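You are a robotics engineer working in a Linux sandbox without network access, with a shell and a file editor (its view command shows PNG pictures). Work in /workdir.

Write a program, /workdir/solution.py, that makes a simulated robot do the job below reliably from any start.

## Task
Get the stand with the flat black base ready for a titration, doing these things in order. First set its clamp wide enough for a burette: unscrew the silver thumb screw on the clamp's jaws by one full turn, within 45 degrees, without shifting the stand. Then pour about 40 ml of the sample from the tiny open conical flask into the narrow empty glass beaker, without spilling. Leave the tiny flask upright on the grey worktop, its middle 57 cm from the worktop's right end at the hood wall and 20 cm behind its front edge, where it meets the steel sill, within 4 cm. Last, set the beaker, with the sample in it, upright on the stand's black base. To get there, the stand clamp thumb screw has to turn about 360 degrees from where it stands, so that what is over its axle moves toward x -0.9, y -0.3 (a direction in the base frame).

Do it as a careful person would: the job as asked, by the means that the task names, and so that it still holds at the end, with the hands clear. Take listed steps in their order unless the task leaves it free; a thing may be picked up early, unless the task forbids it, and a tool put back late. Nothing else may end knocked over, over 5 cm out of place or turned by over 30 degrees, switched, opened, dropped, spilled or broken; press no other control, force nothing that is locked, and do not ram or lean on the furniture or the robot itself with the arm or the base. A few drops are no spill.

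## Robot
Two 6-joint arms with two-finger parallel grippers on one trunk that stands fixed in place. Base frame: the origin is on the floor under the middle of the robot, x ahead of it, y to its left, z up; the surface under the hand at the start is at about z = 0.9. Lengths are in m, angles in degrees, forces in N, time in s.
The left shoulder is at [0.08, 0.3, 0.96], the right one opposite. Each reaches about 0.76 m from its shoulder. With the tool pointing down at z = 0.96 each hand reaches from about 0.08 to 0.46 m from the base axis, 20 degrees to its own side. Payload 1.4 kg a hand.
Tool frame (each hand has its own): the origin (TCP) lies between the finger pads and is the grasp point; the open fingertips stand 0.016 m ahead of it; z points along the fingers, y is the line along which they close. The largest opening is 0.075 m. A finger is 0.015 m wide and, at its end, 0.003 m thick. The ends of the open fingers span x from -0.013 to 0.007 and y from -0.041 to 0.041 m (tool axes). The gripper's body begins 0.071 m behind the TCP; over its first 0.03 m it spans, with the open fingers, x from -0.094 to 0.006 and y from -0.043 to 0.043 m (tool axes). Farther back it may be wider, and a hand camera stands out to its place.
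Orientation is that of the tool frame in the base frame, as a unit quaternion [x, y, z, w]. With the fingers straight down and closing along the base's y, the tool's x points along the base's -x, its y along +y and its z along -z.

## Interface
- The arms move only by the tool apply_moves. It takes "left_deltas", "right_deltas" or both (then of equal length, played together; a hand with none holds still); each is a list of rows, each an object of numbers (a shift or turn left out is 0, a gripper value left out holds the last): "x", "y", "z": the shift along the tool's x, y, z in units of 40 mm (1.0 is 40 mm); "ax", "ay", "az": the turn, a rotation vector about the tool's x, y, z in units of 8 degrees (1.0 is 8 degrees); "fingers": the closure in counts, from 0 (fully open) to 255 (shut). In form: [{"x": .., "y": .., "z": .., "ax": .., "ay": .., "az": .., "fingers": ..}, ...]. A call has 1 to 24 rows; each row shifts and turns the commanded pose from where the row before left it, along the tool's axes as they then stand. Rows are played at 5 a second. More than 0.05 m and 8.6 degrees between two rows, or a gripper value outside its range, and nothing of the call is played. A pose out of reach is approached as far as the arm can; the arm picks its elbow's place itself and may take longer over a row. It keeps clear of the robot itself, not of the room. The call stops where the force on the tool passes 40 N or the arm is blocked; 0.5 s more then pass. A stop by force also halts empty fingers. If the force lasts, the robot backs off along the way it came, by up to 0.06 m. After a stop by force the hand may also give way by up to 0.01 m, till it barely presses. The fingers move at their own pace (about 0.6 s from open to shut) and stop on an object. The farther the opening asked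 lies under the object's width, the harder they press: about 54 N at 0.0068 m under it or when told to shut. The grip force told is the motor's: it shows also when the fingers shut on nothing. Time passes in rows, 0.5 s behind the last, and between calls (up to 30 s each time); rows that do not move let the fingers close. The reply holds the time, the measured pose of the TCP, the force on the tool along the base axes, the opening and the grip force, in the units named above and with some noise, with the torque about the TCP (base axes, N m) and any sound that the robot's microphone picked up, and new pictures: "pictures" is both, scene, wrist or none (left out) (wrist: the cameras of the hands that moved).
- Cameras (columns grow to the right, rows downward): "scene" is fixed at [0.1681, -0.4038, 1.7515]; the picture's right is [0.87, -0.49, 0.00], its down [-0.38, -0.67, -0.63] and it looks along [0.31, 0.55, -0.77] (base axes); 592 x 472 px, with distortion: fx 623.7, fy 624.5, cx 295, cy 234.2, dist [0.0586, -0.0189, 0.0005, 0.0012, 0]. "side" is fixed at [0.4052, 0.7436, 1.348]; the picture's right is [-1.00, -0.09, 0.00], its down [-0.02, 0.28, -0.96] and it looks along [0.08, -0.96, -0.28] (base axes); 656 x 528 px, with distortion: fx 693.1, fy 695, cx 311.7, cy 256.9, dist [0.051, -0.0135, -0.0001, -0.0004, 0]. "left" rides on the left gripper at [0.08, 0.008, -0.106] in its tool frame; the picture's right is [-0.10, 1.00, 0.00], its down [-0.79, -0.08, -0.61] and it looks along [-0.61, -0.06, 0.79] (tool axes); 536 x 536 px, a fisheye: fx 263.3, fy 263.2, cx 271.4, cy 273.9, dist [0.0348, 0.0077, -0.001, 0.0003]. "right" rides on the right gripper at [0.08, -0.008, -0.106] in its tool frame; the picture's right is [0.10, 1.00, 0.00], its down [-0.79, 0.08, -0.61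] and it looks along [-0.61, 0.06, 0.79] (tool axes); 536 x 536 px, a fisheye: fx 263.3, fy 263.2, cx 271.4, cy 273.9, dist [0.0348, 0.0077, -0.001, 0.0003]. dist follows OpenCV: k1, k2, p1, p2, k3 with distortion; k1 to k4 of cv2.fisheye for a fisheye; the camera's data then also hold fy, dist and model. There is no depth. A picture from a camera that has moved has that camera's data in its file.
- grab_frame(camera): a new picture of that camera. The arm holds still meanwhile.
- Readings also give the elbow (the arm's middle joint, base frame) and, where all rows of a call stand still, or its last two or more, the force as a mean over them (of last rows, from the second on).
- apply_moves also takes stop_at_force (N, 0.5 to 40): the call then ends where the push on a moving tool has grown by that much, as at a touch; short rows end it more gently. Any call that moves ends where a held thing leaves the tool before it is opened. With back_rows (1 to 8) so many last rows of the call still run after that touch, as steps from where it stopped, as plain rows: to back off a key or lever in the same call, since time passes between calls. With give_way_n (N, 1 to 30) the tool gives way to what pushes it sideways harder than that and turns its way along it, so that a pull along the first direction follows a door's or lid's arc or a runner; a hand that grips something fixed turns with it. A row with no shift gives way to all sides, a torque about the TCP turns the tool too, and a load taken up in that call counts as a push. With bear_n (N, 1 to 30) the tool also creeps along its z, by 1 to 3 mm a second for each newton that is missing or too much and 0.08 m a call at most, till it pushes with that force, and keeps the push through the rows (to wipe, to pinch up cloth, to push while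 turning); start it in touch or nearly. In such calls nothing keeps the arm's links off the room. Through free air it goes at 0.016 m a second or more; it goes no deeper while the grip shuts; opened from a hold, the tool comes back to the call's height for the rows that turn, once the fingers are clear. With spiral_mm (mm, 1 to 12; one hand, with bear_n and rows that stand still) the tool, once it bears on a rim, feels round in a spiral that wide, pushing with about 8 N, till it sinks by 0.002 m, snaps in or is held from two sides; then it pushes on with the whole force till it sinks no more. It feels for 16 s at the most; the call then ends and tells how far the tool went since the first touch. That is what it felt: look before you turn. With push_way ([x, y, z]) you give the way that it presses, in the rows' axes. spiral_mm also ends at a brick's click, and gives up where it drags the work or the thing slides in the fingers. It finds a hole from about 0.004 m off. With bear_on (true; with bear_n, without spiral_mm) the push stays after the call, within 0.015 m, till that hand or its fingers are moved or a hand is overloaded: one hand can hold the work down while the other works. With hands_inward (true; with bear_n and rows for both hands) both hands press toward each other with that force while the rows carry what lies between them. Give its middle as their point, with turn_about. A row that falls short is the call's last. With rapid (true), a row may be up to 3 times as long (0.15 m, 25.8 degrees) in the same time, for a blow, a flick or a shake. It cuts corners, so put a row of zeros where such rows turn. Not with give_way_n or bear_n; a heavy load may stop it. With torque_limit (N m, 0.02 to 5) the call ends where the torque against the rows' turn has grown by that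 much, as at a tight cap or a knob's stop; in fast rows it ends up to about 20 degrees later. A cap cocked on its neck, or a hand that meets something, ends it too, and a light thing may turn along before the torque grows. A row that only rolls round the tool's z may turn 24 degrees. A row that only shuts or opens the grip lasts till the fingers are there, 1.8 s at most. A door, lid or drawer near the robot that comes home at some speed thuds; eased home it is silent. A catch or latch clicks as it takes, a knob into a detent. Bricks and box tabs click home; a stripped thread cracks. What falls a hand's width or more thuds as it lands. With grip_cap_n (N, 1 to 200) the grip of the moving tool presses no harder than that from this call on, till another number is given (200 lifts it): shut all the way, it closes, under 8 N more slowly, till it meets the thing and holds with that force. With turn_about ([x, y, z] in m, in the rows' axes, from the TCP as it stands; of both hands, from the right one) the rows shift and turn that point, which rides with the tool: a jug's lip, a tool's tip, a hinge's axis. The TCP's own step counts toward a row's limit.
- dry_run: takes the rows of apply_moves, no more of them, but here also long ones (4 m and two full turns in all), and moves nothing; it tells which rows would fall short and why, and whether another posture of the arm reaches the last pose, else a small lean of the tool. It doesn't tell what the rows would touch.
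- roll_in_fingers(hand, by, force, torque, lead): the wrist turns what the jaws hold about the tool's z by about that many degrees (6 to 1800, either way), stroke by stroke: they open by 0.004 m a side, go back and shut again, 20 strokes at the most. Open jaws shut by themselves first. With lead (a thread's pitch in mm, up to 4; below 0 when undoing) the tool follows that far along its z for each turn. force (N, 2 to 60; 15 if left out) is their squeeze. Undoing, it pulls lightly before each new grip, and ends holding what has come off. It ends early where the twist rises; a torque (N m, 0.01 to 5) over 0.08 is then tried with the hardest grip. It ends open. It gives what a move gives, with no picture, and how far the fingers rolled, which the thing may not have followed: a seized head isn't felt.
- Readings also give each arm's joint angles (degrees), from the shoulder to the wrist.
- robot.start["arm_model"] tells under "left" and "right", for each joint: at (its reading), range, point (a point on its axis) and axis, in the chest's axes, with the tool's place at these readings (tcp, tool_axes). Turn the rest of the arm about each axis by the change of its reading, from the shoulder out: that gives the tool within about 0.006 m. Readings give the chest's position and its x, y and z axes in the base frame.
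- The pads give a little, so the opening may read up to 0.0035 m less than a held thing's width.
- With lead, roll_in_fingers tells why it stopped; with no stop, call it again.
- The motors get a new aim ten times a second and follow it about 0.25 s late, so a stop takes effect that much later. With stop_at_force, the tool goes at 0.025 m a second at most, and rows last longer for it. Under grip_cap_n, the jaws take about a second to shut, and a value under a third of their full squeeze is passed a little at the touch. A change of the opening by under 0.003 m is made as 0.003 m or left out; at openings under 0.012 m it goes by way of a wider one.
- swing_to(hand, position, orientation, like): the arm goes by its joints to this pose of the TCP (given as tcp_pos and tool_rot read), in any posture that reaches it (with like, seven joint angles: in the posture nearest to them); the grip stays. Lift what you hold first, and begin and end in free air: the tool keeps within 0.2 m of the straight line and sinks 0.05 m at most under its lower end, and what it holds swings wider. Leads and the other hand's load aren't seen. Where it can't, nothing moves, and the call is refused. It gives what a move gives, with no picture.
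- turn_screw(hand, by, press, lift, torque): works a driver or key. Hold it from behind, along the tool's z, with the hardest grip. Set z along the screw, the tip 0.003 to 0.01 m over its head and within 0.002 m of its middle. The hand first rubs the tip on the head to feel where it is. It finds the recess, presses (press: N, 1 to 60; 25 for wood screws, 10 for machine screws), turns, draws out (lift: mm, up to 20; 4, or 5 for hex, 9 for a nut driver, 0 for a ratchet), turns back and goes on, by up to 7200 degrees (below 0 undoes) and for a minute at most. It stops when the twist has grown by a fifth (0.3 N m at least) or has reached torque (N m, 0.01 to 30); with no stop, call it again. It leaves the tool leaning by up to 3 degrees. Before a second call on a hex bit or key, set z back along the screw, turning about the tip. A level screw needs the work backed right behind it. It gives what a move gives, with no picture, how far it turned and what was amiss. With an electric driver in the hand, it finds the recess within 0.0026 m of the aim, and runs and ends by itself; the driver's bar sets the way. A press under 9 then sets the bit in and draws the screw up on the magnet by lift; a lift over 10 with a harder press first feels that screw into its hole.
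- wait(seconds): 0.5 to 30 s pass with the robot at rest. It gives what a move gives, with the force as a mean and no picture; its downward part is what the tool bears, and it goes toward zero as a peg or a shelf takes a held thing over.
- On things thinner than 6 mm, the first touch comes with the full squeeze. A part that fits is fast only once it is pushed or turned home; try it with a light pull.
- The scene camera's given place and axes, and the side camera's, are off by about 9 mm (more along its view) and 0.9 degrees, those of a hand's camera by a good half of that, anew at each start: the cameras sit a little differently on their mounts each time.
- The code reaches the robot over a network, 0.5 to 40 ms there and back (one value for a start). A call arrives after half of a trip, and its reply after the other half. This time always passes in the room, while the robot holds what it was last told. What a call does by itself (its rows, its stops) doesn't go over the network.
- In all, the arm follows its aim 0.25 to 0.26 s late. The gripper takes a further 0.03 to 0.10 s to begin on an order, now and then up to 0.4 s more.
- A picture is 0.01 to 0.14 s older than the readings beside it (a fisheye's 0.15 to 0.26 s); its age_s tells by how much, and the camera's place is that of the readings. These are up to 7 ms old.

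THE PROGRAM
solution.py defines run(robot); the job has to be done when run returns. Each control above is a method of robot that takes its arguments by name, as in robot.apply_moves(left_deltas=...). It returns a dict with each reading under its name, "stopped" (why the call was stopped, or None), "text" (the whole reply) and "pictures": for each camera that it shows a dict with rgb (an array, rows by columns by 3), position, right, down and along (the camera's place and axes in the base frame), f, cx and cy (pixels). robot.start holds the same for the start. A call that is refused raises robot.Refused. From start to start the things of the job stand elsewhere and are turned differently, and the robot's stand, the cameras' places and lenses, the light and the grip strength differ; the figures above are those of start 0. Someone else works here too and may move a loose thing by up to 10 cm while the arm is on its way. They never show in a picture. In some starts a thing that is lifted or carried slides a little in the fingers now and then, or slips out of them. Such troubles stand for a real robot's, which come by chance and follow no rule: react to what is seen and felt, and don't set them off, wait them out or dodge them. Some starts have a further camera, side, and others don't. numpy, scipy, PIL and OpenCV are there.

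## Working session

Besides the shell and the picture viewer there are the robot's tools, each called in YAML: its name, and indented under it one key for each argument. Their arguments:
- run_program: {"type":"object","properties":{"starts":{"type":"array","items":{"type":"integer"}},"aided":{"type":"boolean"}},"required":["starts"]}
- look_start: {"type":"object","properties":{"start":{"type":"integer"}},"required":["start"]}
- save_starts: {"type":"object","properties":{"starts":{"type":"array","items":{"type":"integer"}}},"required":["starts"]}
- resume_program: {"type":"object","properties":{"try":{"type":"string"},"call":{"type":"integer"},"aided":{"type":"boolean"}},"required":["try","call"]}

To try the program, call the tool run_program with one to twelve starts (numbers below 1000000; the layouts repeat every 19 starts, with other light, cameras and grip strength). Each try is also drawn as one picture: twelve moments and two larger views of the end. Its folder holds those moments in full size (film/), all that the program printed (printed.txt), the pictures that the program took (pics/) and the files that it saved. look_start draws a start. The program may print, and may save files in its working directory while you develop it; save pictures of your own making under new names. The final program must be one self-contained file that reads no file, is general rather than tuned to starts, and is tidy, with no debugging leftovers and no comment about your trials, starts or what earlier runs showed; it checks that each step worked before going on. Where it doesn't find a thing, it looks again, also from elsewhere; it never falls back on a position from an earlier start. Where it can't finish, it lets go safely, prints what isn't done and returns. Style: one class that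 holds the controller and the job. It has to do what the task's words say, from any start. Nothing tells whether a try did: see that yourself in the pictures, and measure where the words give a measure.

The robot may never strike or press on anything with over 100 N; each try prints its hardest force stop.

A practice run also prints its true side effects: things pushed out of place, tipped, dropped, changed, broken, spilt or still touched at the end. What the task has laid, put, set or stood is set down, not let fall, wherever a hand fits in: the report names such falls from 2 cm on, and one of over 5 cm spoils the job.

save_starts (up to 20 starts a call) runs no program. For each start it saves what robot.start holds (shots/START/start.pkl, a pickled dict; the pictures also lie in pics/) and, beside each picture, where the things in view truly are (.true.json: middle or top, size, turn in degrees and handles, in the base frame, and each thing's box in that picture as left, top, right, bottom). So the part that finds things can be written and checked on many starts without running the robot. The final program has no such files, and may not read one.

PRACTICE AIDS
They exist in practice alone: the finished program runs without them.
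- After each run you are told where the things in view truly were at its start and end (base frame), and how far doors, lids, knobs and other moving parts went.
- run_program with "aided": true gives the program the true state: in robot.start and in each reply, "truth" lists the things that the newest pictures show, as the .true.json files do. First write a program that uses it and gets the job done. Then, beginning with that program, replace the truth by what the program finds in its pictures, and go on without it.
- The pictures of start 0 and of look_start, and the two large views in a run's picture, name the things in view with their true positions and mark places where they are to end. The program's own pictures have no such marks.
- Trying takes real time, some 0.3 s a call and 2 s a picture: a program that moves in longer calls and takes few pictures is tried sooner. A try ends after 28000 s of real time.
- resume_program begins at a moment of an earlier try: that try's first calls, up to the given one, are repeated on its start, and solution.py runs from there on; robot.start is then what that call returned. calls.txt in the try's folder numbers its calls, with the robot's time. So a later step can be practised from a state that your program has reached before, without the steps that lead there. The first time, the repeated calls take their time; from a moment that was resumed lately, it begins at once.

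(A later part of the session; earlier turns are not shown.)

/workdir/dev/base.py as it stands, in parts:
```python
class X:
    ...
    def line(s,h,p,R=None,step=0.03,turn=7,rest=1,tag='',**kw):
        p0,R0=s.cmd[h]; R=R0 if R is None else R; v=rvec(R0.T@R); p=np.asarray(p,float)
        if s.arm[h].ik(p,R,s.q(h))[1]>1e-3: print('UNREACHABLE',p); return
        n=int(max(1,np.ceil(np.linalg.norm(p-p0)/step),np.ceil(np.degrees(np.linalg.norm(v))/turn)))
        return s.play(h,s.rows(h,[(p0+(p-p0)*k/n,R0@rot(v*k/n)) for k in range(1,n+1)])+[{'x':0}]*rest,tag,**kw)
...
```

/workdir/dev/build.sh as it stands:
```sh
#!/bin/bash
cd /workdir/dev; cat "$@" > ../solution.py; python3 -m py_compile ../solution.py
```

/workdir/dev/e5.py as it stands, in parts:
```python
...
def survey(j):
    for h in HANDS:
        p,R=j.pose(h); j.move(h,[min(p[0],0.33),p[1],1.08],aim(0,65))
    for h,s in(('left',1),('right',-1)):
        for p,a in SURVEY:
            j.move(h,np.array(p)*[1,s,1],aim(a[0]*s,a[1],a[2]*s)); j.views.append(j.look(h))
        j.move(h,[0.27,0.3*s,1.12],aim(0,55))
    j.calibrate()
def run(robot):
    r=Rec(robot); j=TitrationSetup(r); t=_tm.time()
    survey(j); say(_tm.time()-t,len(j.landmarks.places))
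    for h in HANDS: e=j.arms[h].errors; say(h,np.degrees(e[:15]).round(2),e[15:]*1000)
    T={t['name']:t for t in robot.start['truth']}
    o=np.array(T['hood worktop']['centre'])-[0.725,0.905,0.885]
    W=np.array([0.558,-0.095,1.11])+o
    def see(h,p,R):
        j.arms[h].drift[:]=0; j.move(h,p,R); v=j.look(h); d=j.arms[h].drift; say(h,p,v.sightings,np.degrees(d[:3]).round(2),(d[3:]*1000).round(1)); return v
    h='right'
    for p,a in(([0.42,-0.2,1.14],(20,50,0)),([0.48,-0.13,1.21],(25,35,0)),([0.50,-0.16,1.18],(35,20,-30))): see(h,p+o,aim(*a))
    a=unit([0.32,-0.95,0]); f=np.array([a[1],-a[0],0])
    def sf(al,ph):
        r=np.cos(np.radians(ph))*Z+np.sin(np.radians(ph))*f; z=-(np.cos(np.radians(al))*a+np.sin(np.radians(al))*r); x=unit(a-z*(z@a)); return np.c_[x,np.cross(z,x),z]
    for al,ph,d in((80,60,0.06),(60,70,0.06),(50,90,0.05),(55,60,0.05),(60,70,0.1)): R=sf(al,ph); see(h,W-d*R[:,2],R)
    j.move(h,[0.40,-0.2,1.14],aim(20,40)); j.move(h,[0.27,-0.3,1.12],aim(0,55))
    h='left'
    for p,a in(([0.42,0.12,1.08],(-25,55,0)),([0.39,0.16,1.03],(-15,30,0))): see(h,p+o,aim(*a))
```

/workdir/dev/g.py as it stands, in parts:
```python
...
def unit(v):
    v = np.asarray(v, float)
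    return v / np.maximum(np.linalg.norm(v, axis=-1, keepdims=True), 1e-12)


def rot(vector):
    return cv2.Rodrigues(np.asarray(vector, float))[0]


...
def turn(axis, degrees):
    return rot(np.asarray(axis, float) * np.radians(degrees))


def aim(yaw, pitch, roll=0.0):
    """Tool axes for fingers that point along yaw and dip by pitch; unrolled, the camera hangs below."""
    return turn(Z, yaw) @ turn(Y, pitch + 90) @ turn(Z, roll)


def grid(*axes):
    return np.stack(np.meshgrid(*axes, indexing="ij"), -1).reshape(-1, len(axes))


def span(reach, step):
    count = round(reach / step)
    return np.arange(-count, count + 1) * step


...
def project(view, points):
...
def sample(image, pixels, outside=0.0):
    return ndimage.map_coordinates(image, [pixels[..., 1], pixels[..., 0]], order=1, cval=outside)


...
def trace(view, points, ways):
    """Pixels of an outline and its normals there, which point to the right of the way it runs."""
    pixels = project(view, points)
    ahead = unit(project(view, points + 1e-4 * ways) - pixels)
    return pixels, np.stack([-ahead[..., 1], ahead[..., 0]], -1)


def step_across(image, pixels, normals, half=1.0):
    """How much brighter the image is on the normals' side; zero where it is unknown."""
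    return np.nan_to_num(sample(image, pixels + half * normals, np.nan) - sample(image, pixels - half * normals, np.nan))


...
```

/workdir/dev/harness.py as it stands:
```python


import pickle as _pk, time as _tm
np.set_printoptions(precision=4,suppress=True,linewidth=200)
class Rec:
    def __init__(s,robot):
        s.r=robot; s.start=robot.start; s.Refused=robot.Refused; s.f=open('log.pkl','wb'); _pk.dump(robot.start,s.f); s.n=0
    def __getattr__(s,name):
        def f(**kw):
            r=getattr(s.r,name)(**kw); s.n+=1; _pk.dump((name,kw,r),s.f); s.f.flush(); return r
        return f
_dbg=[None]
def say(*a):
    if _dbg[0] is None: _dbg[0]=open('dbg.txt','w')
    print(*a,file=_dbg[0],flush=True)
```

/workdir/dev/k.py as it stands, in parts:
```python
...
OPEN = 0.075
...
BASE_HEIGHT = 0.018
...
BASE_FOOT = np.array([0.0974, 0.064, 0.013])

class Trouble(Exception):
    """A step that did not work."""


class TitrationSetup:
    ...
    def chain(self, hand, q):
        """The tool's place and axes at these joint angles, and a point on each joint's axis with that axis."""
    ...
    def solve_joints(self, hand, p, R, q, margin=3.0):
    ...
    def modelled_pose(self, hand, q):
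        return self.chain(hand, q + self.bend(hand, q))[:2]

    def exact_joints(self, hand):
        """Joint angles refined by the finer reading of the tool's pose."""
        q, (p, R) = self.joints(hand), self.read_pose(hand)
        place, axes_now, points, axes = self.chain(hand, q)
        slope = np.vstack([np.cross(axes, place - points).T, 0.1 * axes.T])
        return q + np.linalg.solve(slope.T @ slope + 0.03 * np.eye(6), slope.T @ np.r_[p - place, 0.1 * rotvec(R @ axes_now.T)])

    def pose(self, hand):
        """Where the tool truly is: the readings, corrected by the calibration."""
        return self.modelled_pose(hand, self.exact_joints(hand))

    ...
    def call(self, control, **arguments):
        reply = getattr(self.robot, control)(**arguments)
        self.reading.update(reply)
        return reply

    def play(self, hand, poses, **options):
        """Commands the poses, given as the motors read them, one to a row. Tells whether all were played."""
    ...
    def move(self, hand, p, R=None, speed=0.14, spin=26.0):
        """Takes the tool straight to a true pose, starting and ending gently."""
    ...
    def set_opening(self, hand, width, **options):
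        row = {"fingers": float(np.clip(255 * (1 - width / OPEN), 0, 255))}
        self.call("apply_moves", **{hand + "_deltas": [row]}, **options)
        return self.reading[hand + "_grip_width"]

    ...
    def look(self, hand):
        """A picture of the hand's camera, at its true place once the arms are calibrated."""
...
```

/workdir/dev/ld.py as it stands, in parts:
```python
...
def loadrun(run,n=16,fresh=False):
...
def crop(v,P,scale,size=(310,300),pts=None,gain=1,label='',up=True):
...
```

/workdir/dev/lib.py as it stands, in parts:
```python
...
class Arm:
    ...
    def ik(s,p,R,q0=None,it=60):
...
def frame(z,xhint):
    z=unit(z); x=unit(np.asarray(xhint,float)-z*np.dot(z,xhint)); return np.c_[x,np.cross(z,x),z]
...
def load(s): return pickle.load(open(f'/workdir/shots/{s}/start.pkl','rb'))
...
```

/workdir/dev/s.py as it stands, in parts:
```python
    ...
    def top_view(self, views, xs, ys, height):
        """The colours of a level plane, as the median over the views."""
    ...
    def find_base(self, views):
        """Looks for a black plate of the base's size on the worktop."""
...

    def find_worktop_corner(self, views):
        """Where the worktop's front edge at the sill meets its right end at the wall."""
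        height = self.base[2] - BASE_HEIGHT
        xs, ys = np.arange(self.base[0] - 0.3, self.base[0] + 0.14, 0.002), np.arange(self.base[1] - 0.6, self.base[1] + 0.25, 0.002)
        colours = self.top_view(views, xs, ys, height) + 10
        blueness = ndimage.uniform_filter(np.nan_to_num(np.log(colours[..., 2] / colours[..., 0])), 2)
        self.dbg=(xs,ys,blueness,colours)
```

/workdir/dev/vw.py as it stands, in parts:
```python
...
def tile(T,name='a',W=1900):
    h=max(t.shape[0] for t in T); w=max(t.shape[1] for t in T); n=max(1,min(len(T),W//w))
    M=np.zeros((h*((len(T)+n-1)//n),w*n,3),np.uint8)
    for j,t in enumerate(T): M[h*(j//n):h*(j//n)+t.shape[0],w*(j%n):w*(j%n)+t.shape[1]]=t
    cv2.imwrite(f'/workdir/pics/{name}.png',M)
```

View /workdir/pics/a.png

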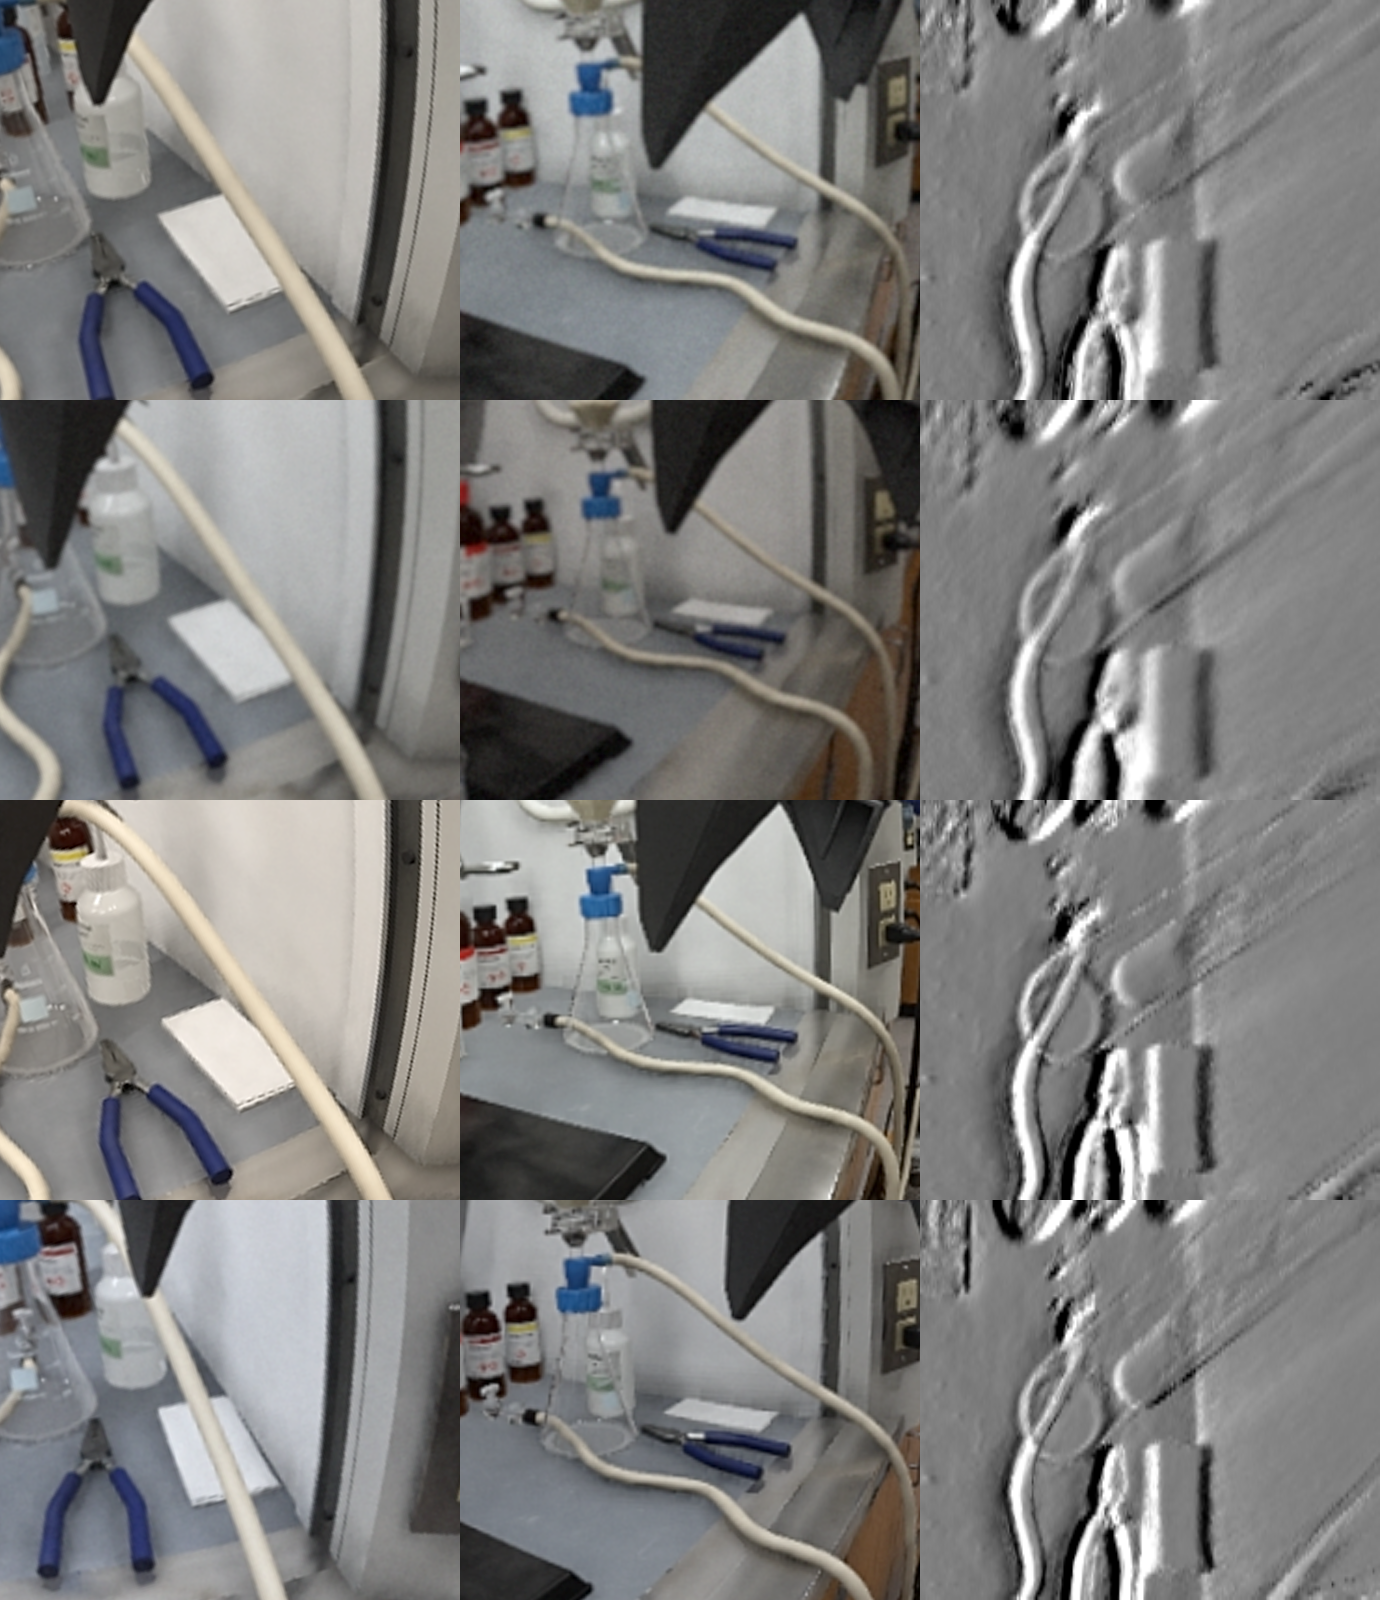

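```bash
cd /workdir/dev; export OMP_NUM_THREADS=1; python3 - <<'E'
s=open('s.py').read()
i=s.index('    def find_worktop_corner')
s=s[:i]+'''    def find_worktop_corner(self, views):
        """Where the worktop's front edge at the sill meets its right end at the wall, or None."""
        x, y, height = self.base[0], self.base[1], self.base[2] - BASE_HEIGHT
        xs, ys = np.arange(x - 0.3, x - BASE_FOOT[0], 0.002), np.arange(y - 0.3, y + 0.25, 0.004)
        colours = self.top_view(views, xs, ys, height) + 10
        blueness = np.ma.median(np.ma.masked_invalid(np.log(colours[..., 2] / colours[..., 0])), 1).filled(0)
        rise = ndimage.gaussian_filter1d(blueness, 1.5, order=1)
        fronts = np.flatnonzero((rise > 0.005) & (rise == ndimage.maximum_filter1d(rise, 9)))
        if len(fronts) == 0:
            return None
        front = xs[fronts[-1]]
        xs, ys = np.arange(front + 0.01, front + 0.4, 0.004), np.arange(y - 0.8, y - 0.1, 0.002)
        shades = [np.log(sample(view.grey, project(view, grid(xs, ys, [height])), np.nan) + 10).reshape(len(xs), -1) for view in views]
        steps = np.ma.median(np.ma.masked_invalid(-np.gradient(shades, axis=2)), 0).filled(0)
        steps = ndimage.gaussian_filter(steps, 1.0)
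        ridges = np.clip((steps - ndimage.median_filter(steps, (1, 21))) / 0.008, 0, 1)
        lines = ndimage.maximum_filter1d(ridges, 3, axis=1).mean(0)
        walls = np.flatnonzero((lines > 0.45) & (lines == ndimage.maximum_filter1d(lines, 15)))
        say('corner',front-x,rise[fronts],[(round(ys[k]-y,3),round(lines[k],2)) for k in np.flatnonzero((lines>0.2)&(lines == ndimage.maximum_filter1d(lines, 15)))[:5]])
        return np.array([front, ys[walls[0]], height]) if len(walls) else None

    # ---- The thumb screw

    def wing_outline(self, angle, eye):
        """The outline of the screw's wing from the eye, about its middle; at angle zero it stands upright."""
        axes, points, ways = turn(self.axle, angle) @ np.column_stack([Z, self.axle, np.cross(Z, self.axle)]), [], []
        for along, count in enumerate((10, 5, 1)):
            i, j = (along + 1) % 3, (along + 2) % 3
            for signs in grid([1, -1], [1, -1]):
                faces = axes[:, [i, j]] * signs
                if ((eye - self.wing) @ faces).prod() < 0:
                    offsets = 0.9 * WING[along] * ((2 * np.arange(count) + 1) / count - 1)
                    points.append(faces @ WING[[i, j]] + np.outer(offsets, axes[:, along]))
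                    ways.append(np.tile(axes[:, along], (count, 1)))
        return np.vstack(points), np.vstack(ways)

    @staticmethod
    def edge_likeness(view, pixels, normals):
        """Between 0 and 1: how clearly the picture has an edge at each pixel, square to its normal."""
        across = step_across(view.grey, pixels, normals)
        along = step_across(view.grey, pixels, normals[..., ::-1] * [1, -1])
        return across ** 2 / (across ** 2 + 3 * along ** 2 + 15 ** 2)

    def wing_scores(self, view, angles, reach):
        """How well the wing fits the picture, by angle and by its shift in half pixels (columns, rows)."""
        offsets = span(reach, 0.5)
        shifts, scores = grid(offsets, offsets)[:, None], []
        for angle in angles:
            points, ways = self.wing_outline(angle, view.p)
            pixels, normals = trace(view, self.wing + points, ways)
            scores.append(self.edge_likeness(view, pixels + shifts, normals).mean(1))
        return np.reshape(scores, (len(angles), len(offsets), len(offsets)))

    def locate_wing(self, views, reach=0.012):
        """Searches round the expected place for the wing's middle and angle. Tells how well it fits."""
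        angles, shifts, total = np.arange(0, 180, 6), grid(*[span(reach, 0.0005)] * 3), 0
        for view in views:
            moved = project(view, self.wing + shifts) - project(view, self.wing)
            pixels = np.ceil(np.abs(moved).max())
            scores = ndimage.grey_dilation(self.wing_scores(view, angles, pixels), structure=SLACK)
            total = total + scores[:, *np.int32(np.round(2 * (moved + pixels))).T] / len(views)
        angle, shift = np.unravel_index(total.argmax(), total.shape)
        far = np.linalg.norm(shifts - shifts[shift], axis=1) > 0.004
        say('wing',total.max(),total[:,far].max(),shifts[shift],angles[angle])
        self.wing = self.wing + shifts[shift]
        return angles[angle], total.max()
'''
open('s.py','w').write(s)
s=open('k.py').read()
s=s.replace('''

class Trouble''','''SCREW_TOP_MOVES = unit([-0.92, -0.31, 0])
WING = np.array([0.0088, 0.0048, 0.0012])  # half length, half width along the axle, half thickness
WING_OVER_BASE = np.array([0.034, -0.031, 0.193])
SLACK = -0.012 * (np.hypot(*np.meshgrid(span(2.5, 0.5), span(2.5, 0.5))) ** 2)[None]


class Trouble''',1).replace("0.013])\nSCREW","0.013])\nSCREW")
open('k.py','w').write(s)
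E
./build.sh g.py k.py s.py harness.py e5.py; cat > t8.py <<'E'
from ld import *
T=[]
for r in ('005_start0','005_start1','005_start13','005_start9'):
    j,l=loadrun(r); b=j.base=j.find_base(j.views); j.find_worktop_corner(j.views)
    if len(l)<5: continue
    j.axle=np.cross(Z,SCREW_TOP_MOVES); j.wing=b[:3]+rot(b[3]*Z)@WING_OVER_BASE; U=l[1:8]; t=time.time()
    a,s=j.locate_wing(U); print(time.time()-t)
    for v in U:
        A=np.arange(0,180,3); sc=j.wing_scores(v,A,4); k=np.unravel_index(sc.argmax(),sc.shape); print(A[k[0]],np.array(k[1:])/2-4,sc.max().round(2),sc[np.abs((A-A[k[0]]+90)%180-90)>20].max().round(2))
        T.append(crop(v,j.wing,4.5,(270,260),j.wing+j.wing_outline(a,v.p)[0]))
tile(T)
E
python3 t8.py 2>&1 | grep -v -i warn
```

```text
base 1.2639852 [ 0.5191 -0.0611  0.9147  0.0061] 0.8797287873083242
corner -0.12399999999999983 [0.01   0.0832 0.0279] [(np.float64(-0.432), np.float32(0.26)), (np.float64(-0.404), np.float32(0.42)), (np.float64(-0.326), np.float32(0.63)), (np.float64(-0.298), np.float32(0.43)), (np.float64(-0.272), np.float32(0.49))]
wing 0.5942598 0.56694 [-0.002   0.002  -0.0015] 162
12.822645664215088
156 [ 0.  -0.5] 0.46 0.45
159 [-2.  1.] 0.64 0.53
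165 [1. 1.] 0.61 0.53
162 [0.  0.5] 0.55 0.48
159 [ 0.  -1.5] 0.7 0.5
162 [0. 2.] 0.74 0.48
156 [0.5 0. ] 0.69 0.64
base 1.2229941 [ 0.5697 -0.1216  0.9111 -0.0117] 0.9047231183255751
corner -0.12199999999999983 [0.019  0.0737 0.0055 0.021 ] [(np.float64(-0.43), np.float32(0.21)), (np.float64(-0.402), np.float32(0.31)), (np.float64(-0.326), np.float32(0.54)), (np.float64(-0.278), np.float32(0.46)), (np.float64(-0.25), np.float32(0.47))]
base 1.2188953 [ 0.5195 -0.1143  0.9124  0.0051] 0.9086844657974499
corner -0.12399999999999983 [0.0289 0.0935 0.0068 0.025 ] [(np.float64(-0.428), np.float32(0.32)), (np.float64(-0.398), np.float32(0.46)), (np.float64(-0.346), np.float32(0.46)), (np.float64(-0.324), np.float32(0.64)), (np.float64(-0.296), np.float32(0.47))]
wing 0.6284525 0.61619514 [-0.004  -0.001  -0.0015] 162
12.925193786621094
9 [1.  3.5] 0.5 0.47
165 [-1. -1.] 0.72 0.61
162 [-1.   0.5] 0.79 0.64
159 [ 1.  -0.5] 0.64 0.55
162 [1.  1.5] 0.76 0.52
162 [-0.5  0. ] 0.54 0.42
162 [ 0.5 -0.5] 0.75 0.54
base 1.2828203 [ 0.5785 -0.0124  0.9064  0.0024] 0.903899387668919
corner -0.12399999999999983 [0.0193 0.0801 0.0301] [(np.float64(-0.406), np.float32(0.54)), (np.float64(-0.346), np.float32(0.52)), (np.float64(-0.322), np.float32(0.68)), (np.float64(-0.278), np.float32(0.49)), (np.float64(-0.244), np.float32(0.56))]
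```

View /workdir/pics/a.png

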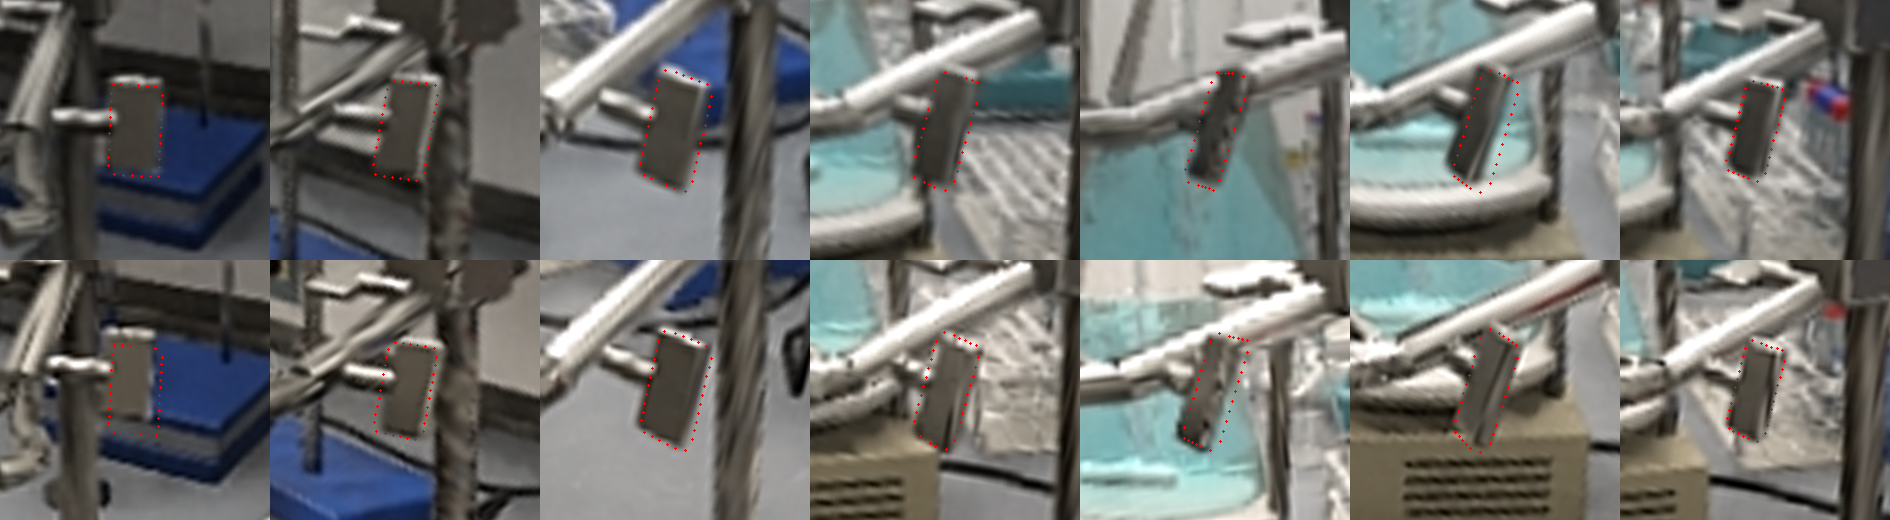

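```bash
cd /workdir/dev; export OMP_NUM_THREADS=1; cat > t9.py <<'E'
from lib import *
D=pickle.load(open('/workdir/runs/004_start0/log.pkl','rb')); A=Arm(D['start'],'right')
tr=[t for t in D['tr'] if t['tag'].split(' ')[0] in('up','f','a','circ')]
Q=np.degrees([A.ik(t['p'],t['R'],t['q'])[0] for t in tr]); C=np.degrees([A.ik(*t['cmd'],t['q'])[0] for t in tr]); Q2=np.degrees([t['q'] for t in tr])
im=np.full((6*190,1850,3),255,np.uint8)
for j in range(6):
    m=C[:,j].mean(); s=85/max(np.abs(Q2[:,j]-m).max(),np.abs(C[:,j]-m).max())
    for Y_,col in((C,(255,0,0)),(Q2,(0,0,255))):
        cv2.polylines(im,[np.int32(np.c_[np.arange(len(tr))*10+20,190*j+95-(Y_[:,j]-m)*s])],False,col,1,cv2.LINE_AA)
    cv2.line(im,(5,190*j+95),(5,int(190*j+95-s*0.5)),(0,0,0),3)
cv2.imwrite('/workdir/pics/a.png',im); print(C.mean(0))
a=unit([0.32,-0.95,0]); f=np.array([a[1],-a[0],0])
def sf(al,ph):
    r=np.cos(np.radians(ph))*np.array([0,0,1.])+np.sin(np.radians(ph))*f; return frame(-(np.cos(np.radians(al))*a+np.sin(np.radians(al))*r),a)
for al in(45,50,55,60):
  for ph in(45,55,65,75):
    R=sf(al,ph); out=[]
    for o in((0,0),(0,-.05),(0,-.1),(.05,-.05),(.05,0),(.05,.05)):
        q,e=A.ik(np.array([0.558+o[0],-0.095+o[1],1.11])-0.012*R[:,2]+0.022*R[:,1],R,np.radians(C.mean(0))); out.append(np.r_[np.degrees(q),e*1000])
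    out=np.array(out); print(al,ph,out.min(0).round(),out.max(0).round())
E
python3 t9.py
```

```text
[ 11.8002  -1.2476 107.7258   5.1085  53.6289 -92.8936]
45 45 [  -4.   23.   35.   52.   32. -118.    0.] [ 15.  42.  66.  74.  43. -94.   6.]
45 55 [  -4.   16.   64.   31.   29. -118.    0.] [ 15.  30.  84.  52.  42. -93.   0.]
45 65 [  -5.   12.   81.   10.   25. -113.    0.] [ 15.  25.  97.  29.  42. -92.   0.]
45 75 [  -5.   10.   92.  -11.   23. -106.    0.] [ 15.  24. 108.   2.  41. -91.   0.]
50 45 [  -2.   21.   42.   49.   38. -114.    0.] [ 17.  39.  69.  66.  49. -92.   0.]
50 55 [  -3.   13.   67.   29.   34. -112.    0.] [ 17.  28.  86.  44.  49. -91.   0.]
50 65 [  -3.    9.   83.    8.   31. -108.    0.] [ 17.  23. 100.  22.  48. -91.   0.]
50 75 [  -4.    8.   94.  -13.   29. -102.    0.] [ 17.  22. 111.  -3.  48. -91.   0.]
55 45 [  -0.   18.   44.   48.   43. -109.    0.] [ 19.  37.  71.  60.  55. -90.   0.]
55 55 [  -1.   11.   69.   27.   40. -107.    0.] [ 19.  26.  88.  39.  55. -90.   0.]
55 65 [  -2.    7.   85.    7.   37. -104.    0.] [ 19.  22. 102.  17.  55. -90.   0.]
55 75 [ -2.   5.  96. -13.  35. -99.   0.] [ 19.  20. 114.  -7.  55. -90.   0.]
60 45 [   2.   16.   45.   46.   49. -106.    0.] [ 21.  36.  73.  57.  61. -88.   0.]
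60 55 [   1.    9.   70.   26.   46. -104.    0.] [ 21.  25.  91.  35.  62. -89.   0.]
60 65 [   0.    4.   86.    6.   44. -101.    0.] [ 21.  21. 104.  14.  62. -89.   0.]
60 75 [  0.   3.  97. -14.  42. -97.   0.] [ 21.  19. 116.  -9.  62. -89.   0.]
```

View /workdir/pics/a.png

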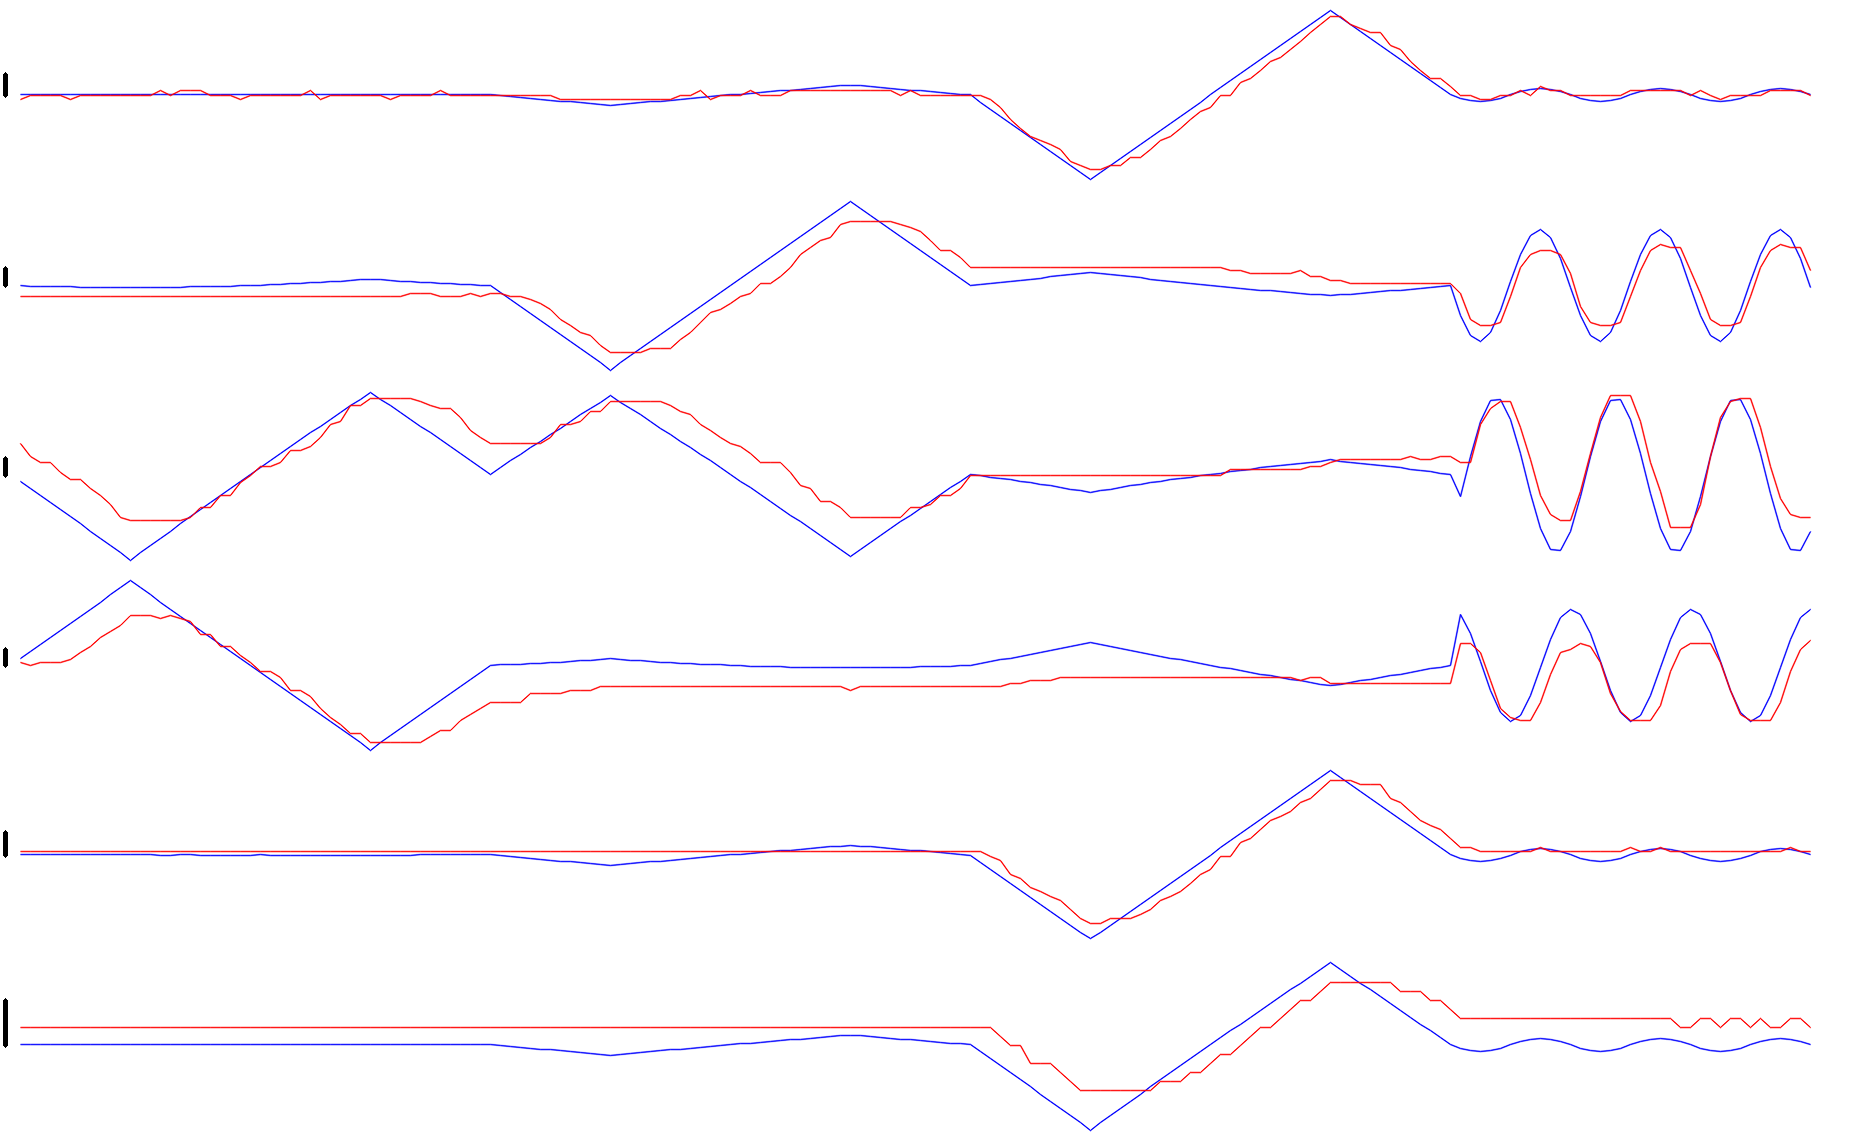

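```bash
cd /workdir/dev; export OMP_NUM_THREADS=1; cat > c.py <<'E'

    def screw_pose(self, slant, rise, back=0.0):
        """A tool pose that points at the wing from slant degrees off its axle and rise degrees off the vertical."""
        radial = turn(self.axle, rise) @ Z
        z = -np.cos(np.radians(slant)) * self.axle - np.sin(np.radians(slant)) * radial
        y = np.cross(self.axle, radial)
        return self.wing - back * z, np.column_stack([np.cross(y, z), y, z])

    def tip_place(self, q=None, opening=None):
        """The upper finger's leading corner, from the wing's middle: along the axle, toward the hand, downward."""
        p, R = self.modelled_pose("right", self.exact_joints("right") if q is None else q)
        opening = self.reading["right_grip_width"] if opening is None else opening
        return (p + R @ (FINGERTIP - opening / 2 * Y) - self.wing) @ self.crank_axes

    def steer_tip(self, goal, rounds=4, tolerance=0.0005):
        """Moves the fingertip with the three joints that bear little weight, so that friction holds the others."""
        arm = self.arms["right"]
        for _ in range(rounds):
            now = self.exact_joints("right")
            if np.all(np.abs(self.tip_place(now) - goal) < tolerance * np.array([2, 1, 1])):
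                break
            wanted = now.copy()
            for _ in range(3):
                here = self.tip_place(wanted)
                slope = np.column_stack([self.tip_place(wanted + 1e-3 * np.eye(6)[j]) - here for j in STEERING]) / 1e-3
                wanted[STEERING] += np.linalg.solve(slope, goal - here)
            told = self.solve_joints("right", *arm.command, now, margin=-1.0)
            way = np.sign(wanted - now) * (np.abs(wanted - now) > STEERING_SLACK)
            lead = np.where(way * (told - now) > 0, np.maximum(way * (told - now), JOINT_LAG), JOINT_LAG)
            aimed = np.where(way != 0, wanted + way * np.minimum(lead, 2 * JOINT_LAG), told)
            count = int(np.ceil(np.linalg.norm(self.tip_place(now) - goal) / 0.003))
            if not self.play("right", [self.chain("right", told + (aimed - told) * (k + 1) / count)[:2] for k in range(count)]):
                raise Trouble("the finger was stopped at the screw")
            say('   steer',(goal*1000).round(1),(self.tip_place()*1000).round(1),np.degrees(self.exact_joints('right')-aimed).round(2),self.reading['right_contact_force'])
        return self.tip_place()

    def lower_finger(self, level):
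        """Brings the upper finger's pad to this level by the opening alone."""
        start = self.reading["right_grip_width"]
        width = np.clip(start - 2 * (level - self.tip_place()[2]), 0.012, OPEN)
        widths = np.linspace(start, width, 1 + max(1, int(abs(width - start) / 0.008)))[1:]
        self.call("apply_moves", right_deltas=[{"fingers": float(255 * (1 - w / OPEN))} for w in widths])
        say('   lower',round(level*1000,1),(self.tip_place()*1000).round(1),self.reading['right_grip_width'],self.reading['right_grip_force'],self.reading['right_contact_force'])
E
python3 - <<'E'
s=open('k.py').read()
s=s.replace('''

class Trouble''','''FINGERTIP = np.array([0.0053, 0.0, 0.016])
STEERING = [0, 4, 5]
STEERING_SLACK = np.radians([0.06, 9, 9, 9, 0.08, 0.25])
JOINT_LAG = np.radians([0.12, 0.55, 0.55, 0.55, 0.2, 0.25])


class Trouble''',1)
open('k.py','w').write(s)
s=open('e5.py').read()
open('sv.py','w').write(s[:s.index('def run(')]+'''
def tr(j,name='stand clamp thumb screw'):
    for t in j.reading.get('truth',[]):
        if t['name']==name: return t
    return {}
''')
E
cat > e6.py <<'E'
def run(robot):
    r=Rec(robot); j=TitrationSetup(r); survey(j); h='right'
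    b=j.base=j.find_base(j.views); j.axle=np.cross(Z,SCREW_TOP_MOVES); j.wing=b[:3]+rot(b[3]*Z)@WING_OVER_BASE
    j.move(h,j.wing+[-0.13,-0.08,0.04],aim(25,35,-30)); V=[]
    for al,ph,d in((85,65,0.06),(70,85,0.06),(62,58,0.055),(50,72,0.05)):
        j.move(h,*j.screw_pose(al,ph,d)); V.append(j.look(h))
    a,s=j.locate_wing(V,0.008)
    ph=62; radial=turn(j.axle,ph)@Z; j.crank_axes=np.column_stack([j.axle,radial,np.cross(j.axle,radial)])
    R=j.screw_pose(50,ph)[1]; p=j.wing+j.crank_axes@[0.014,0.004,-0.014]-R@(FINGERTIP-OPEN/2*Y)
    j.move(h,p+0.015*radial,R); j.move(h,p,R,speed=0.03); say('tip',j.tip_place()*1000)
    def see(tag):
        v=j.look(h); A=np.arange(0,180,3); sc=j.wing_scores(v,A,3); k=np.unravel_index(sc.argmax(),sc.shape); t=tr(j)
        say(tag,'seen',A[k[0]],np.array(k[1:])/2-3,sc.max().round(2),'TRUE',t.get('now'),(t.get('now',0)-21)%180,t.get('pivot'),tr(j,'stand clamp jaw').get('now'),j.reading['t'])
    mm=lambda *v:np.array(v)/1000
    see('start'); top=j.tip_place()[2]*1000
    j.steer_tip(mm(1,12,top)); see('ready'); j.lower_finger(0.007)
    for k in range(3):
        j.steer_tip(mm(1,6,7)); 
        for rho in (1,-4,-8): 
            j.steer_tip(mm(1,rho,7),rounds=1); see(f'poke {rho}')
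        j.steer_tip(mm(1,12,8),rounds=1); see('back')
        if k==2: break
        j.lower_finger(-0.014); j.steer_tip(mm(1,4,j.tip_place()[2]*1000)); see('over')
        for lv in (0,4,8): j.lower_finger(lv/1000); see(f'press {lv}')
    p,R=j.pose(h); j.move(h,p+0.04*radial+0.03*j.axle,R); j.set_opening(h,OPEN)
    for al,ph,d in((70,85,0.07),(85,60,0.08)):
        j.move(h,*j.screw_pose(al,ph,d)); see('end')
    j.move(h,j.wing+[-0.13,-0.08,0.06],aim(25,35,-30)); see('end')
E
./build.sh g.py k.py s.py c.py harness.py sv.py e6.py
```

```text
(no output)
```

run_program:
  starts: [0]
  aided: true

```text
start 0: the program ran to its end; ended at 134 s after 112 calls; force stops 0; side effects: none; picture: runs/006_start0/film.png
truly, at the start (base frame, m): stand clamp thumb screw middle [0.557, -0.092, 1.11], turned to 0.0 degrees (shut 0.0, open 720.0); tiny conical flask middle [0.46, 0.15, 0.953], turned -90.0 degrees; narrow beaker middle [0.447, 0.059, 0.941], turned -32.0 degrees; hood worktop middle [0.725, 0.905, 0.885], turned -90.0 degrees; retort stand base top [0.517, -0.087, 0.919], turned -90.0 degrees; heat knob middle [0.429, 0.335, 0.966], turned to 0.0 degrees (shut 0.0, open 270.0); spare hose middle [0.427, -0.26, 0.892]; pliers middle [0.471, -0.341, 0.907], turned 173.0 degrees; stir knob middle [0.429, 0.24, 0.966], turned to 90.0 degrees (shut 0.0, open 270.0); pliers handle middle [0.457, -0.368, 0.907], turned to -0.0 degrees (shut 0.0, open 24.0); funnel adaptor middle [0.58, -0.329, 1.059], turned -90.0 degrees; filter flask middle [0.58, -0.321, 0.975], turned -90.0 degrees; funnel clamp middle [0.58, -0.366, 1.09], turned -90.0 degrees; white wipe middle [0.492, -0.436, 0.901], its own corners [[0.436, -0.409, 0.901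], [0.439, -0.409, 0.902], [0.548, -0.412, 0.902], [0.545, -0.412, 0.901]], 55% lying open; filter funnel middle [0.58, -0.322, 1.167], turned -62.0 degrees; hotplate stirrer middle [0.513, 0.288, 1.15], turned -90.0 degrees
truly, at the end (base frame, m): stand clamp thumb screw middle [0.563, -0.091, 1.11], turned to 24.6 degrees (shut 0.0, open 720.0); tiny conical flask middle [0.46, 0.15, 0.953], turned -90.0 degrees; narrow beaker middle [0.447, 0.059, 0.941], turned -32.0 degrees; hood worktop middle [0.725, 0.905, 0.885], turned -90.0 degrees; retort stand base top [0.524, -0.087, 0.919], turned -88.0 degrees; stand clamp jaw middle [0.533, -0.074, 1.109], turned to 0.1 degrees (shut 0.0, open 55.0); filter funnel middle [0.58, -0.322, 1.167], turned -62.0 degrees; heat knob middle [0.429, 0.335, 0.966], turned to 0.0 degrees (shut 0.0, open 270.0); stir knob middle [0.429, 0.24, 0.966], turned to 90.0 degrees (shut 0.0, open 270.0); funnel adaptor middle [0.58, -0.329, 1.059], turned -90.0 degrees; funnel clamp middle [0.58, -0.366, 1.09], turned -90.0 degrees; retort stand middle [0.535, -0.065, 1.21], turned -88.0 degrees; large flask middle [0.548, 0.29, 1.101], turned -104.0 degrees; spare hose middle [0.427, -0.26, 0.892]; thermometer middle [0.548, 0.286, 1.166], turned -135.0 degrees; hotplate stirrer middle [0.513, 0.288, 1.15], turned -90.0 degrees
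truly, parts that move: stand clamp thumb screw turns from 0 (shut) to 720 (open) degrees: 0 at the start, 0 to 24.6 on the way, 24.6 at the end; heat knob turns from 0 (shut) to 270 (open) degrees: 0 at the start, 0 to 0 on the way, 0 at the end; stir knob turns from 0 (shut) to 270 (open) degrees: 90 at the start, 90 to 90 on the way, 90 at the end; pliers handle turns from 0 (shut) to 24 (open) degrees: -0 at the start, -0 to -0 on the way, -0 at the end; cold water valve turns from 0 (shut) to 180 (open) degrees: 180 at the start, 180 to 180 on the way, 180 at the end; air valve turns from 0 (shut) to 180 (open) degrees: -0 at the start, -0 to -0 on the way, -0 at the end; stand clamp jaw turns from 0 (shut) to 55 (open) degrees: 0.1 at the start, 0.1 to 0.1 on the way, 0.1 at the end; hotplate power switch turns from -11 (shut) to 11 (open) degrees: 11 at the start, 11 to 11 on the way, 11 at the end
```

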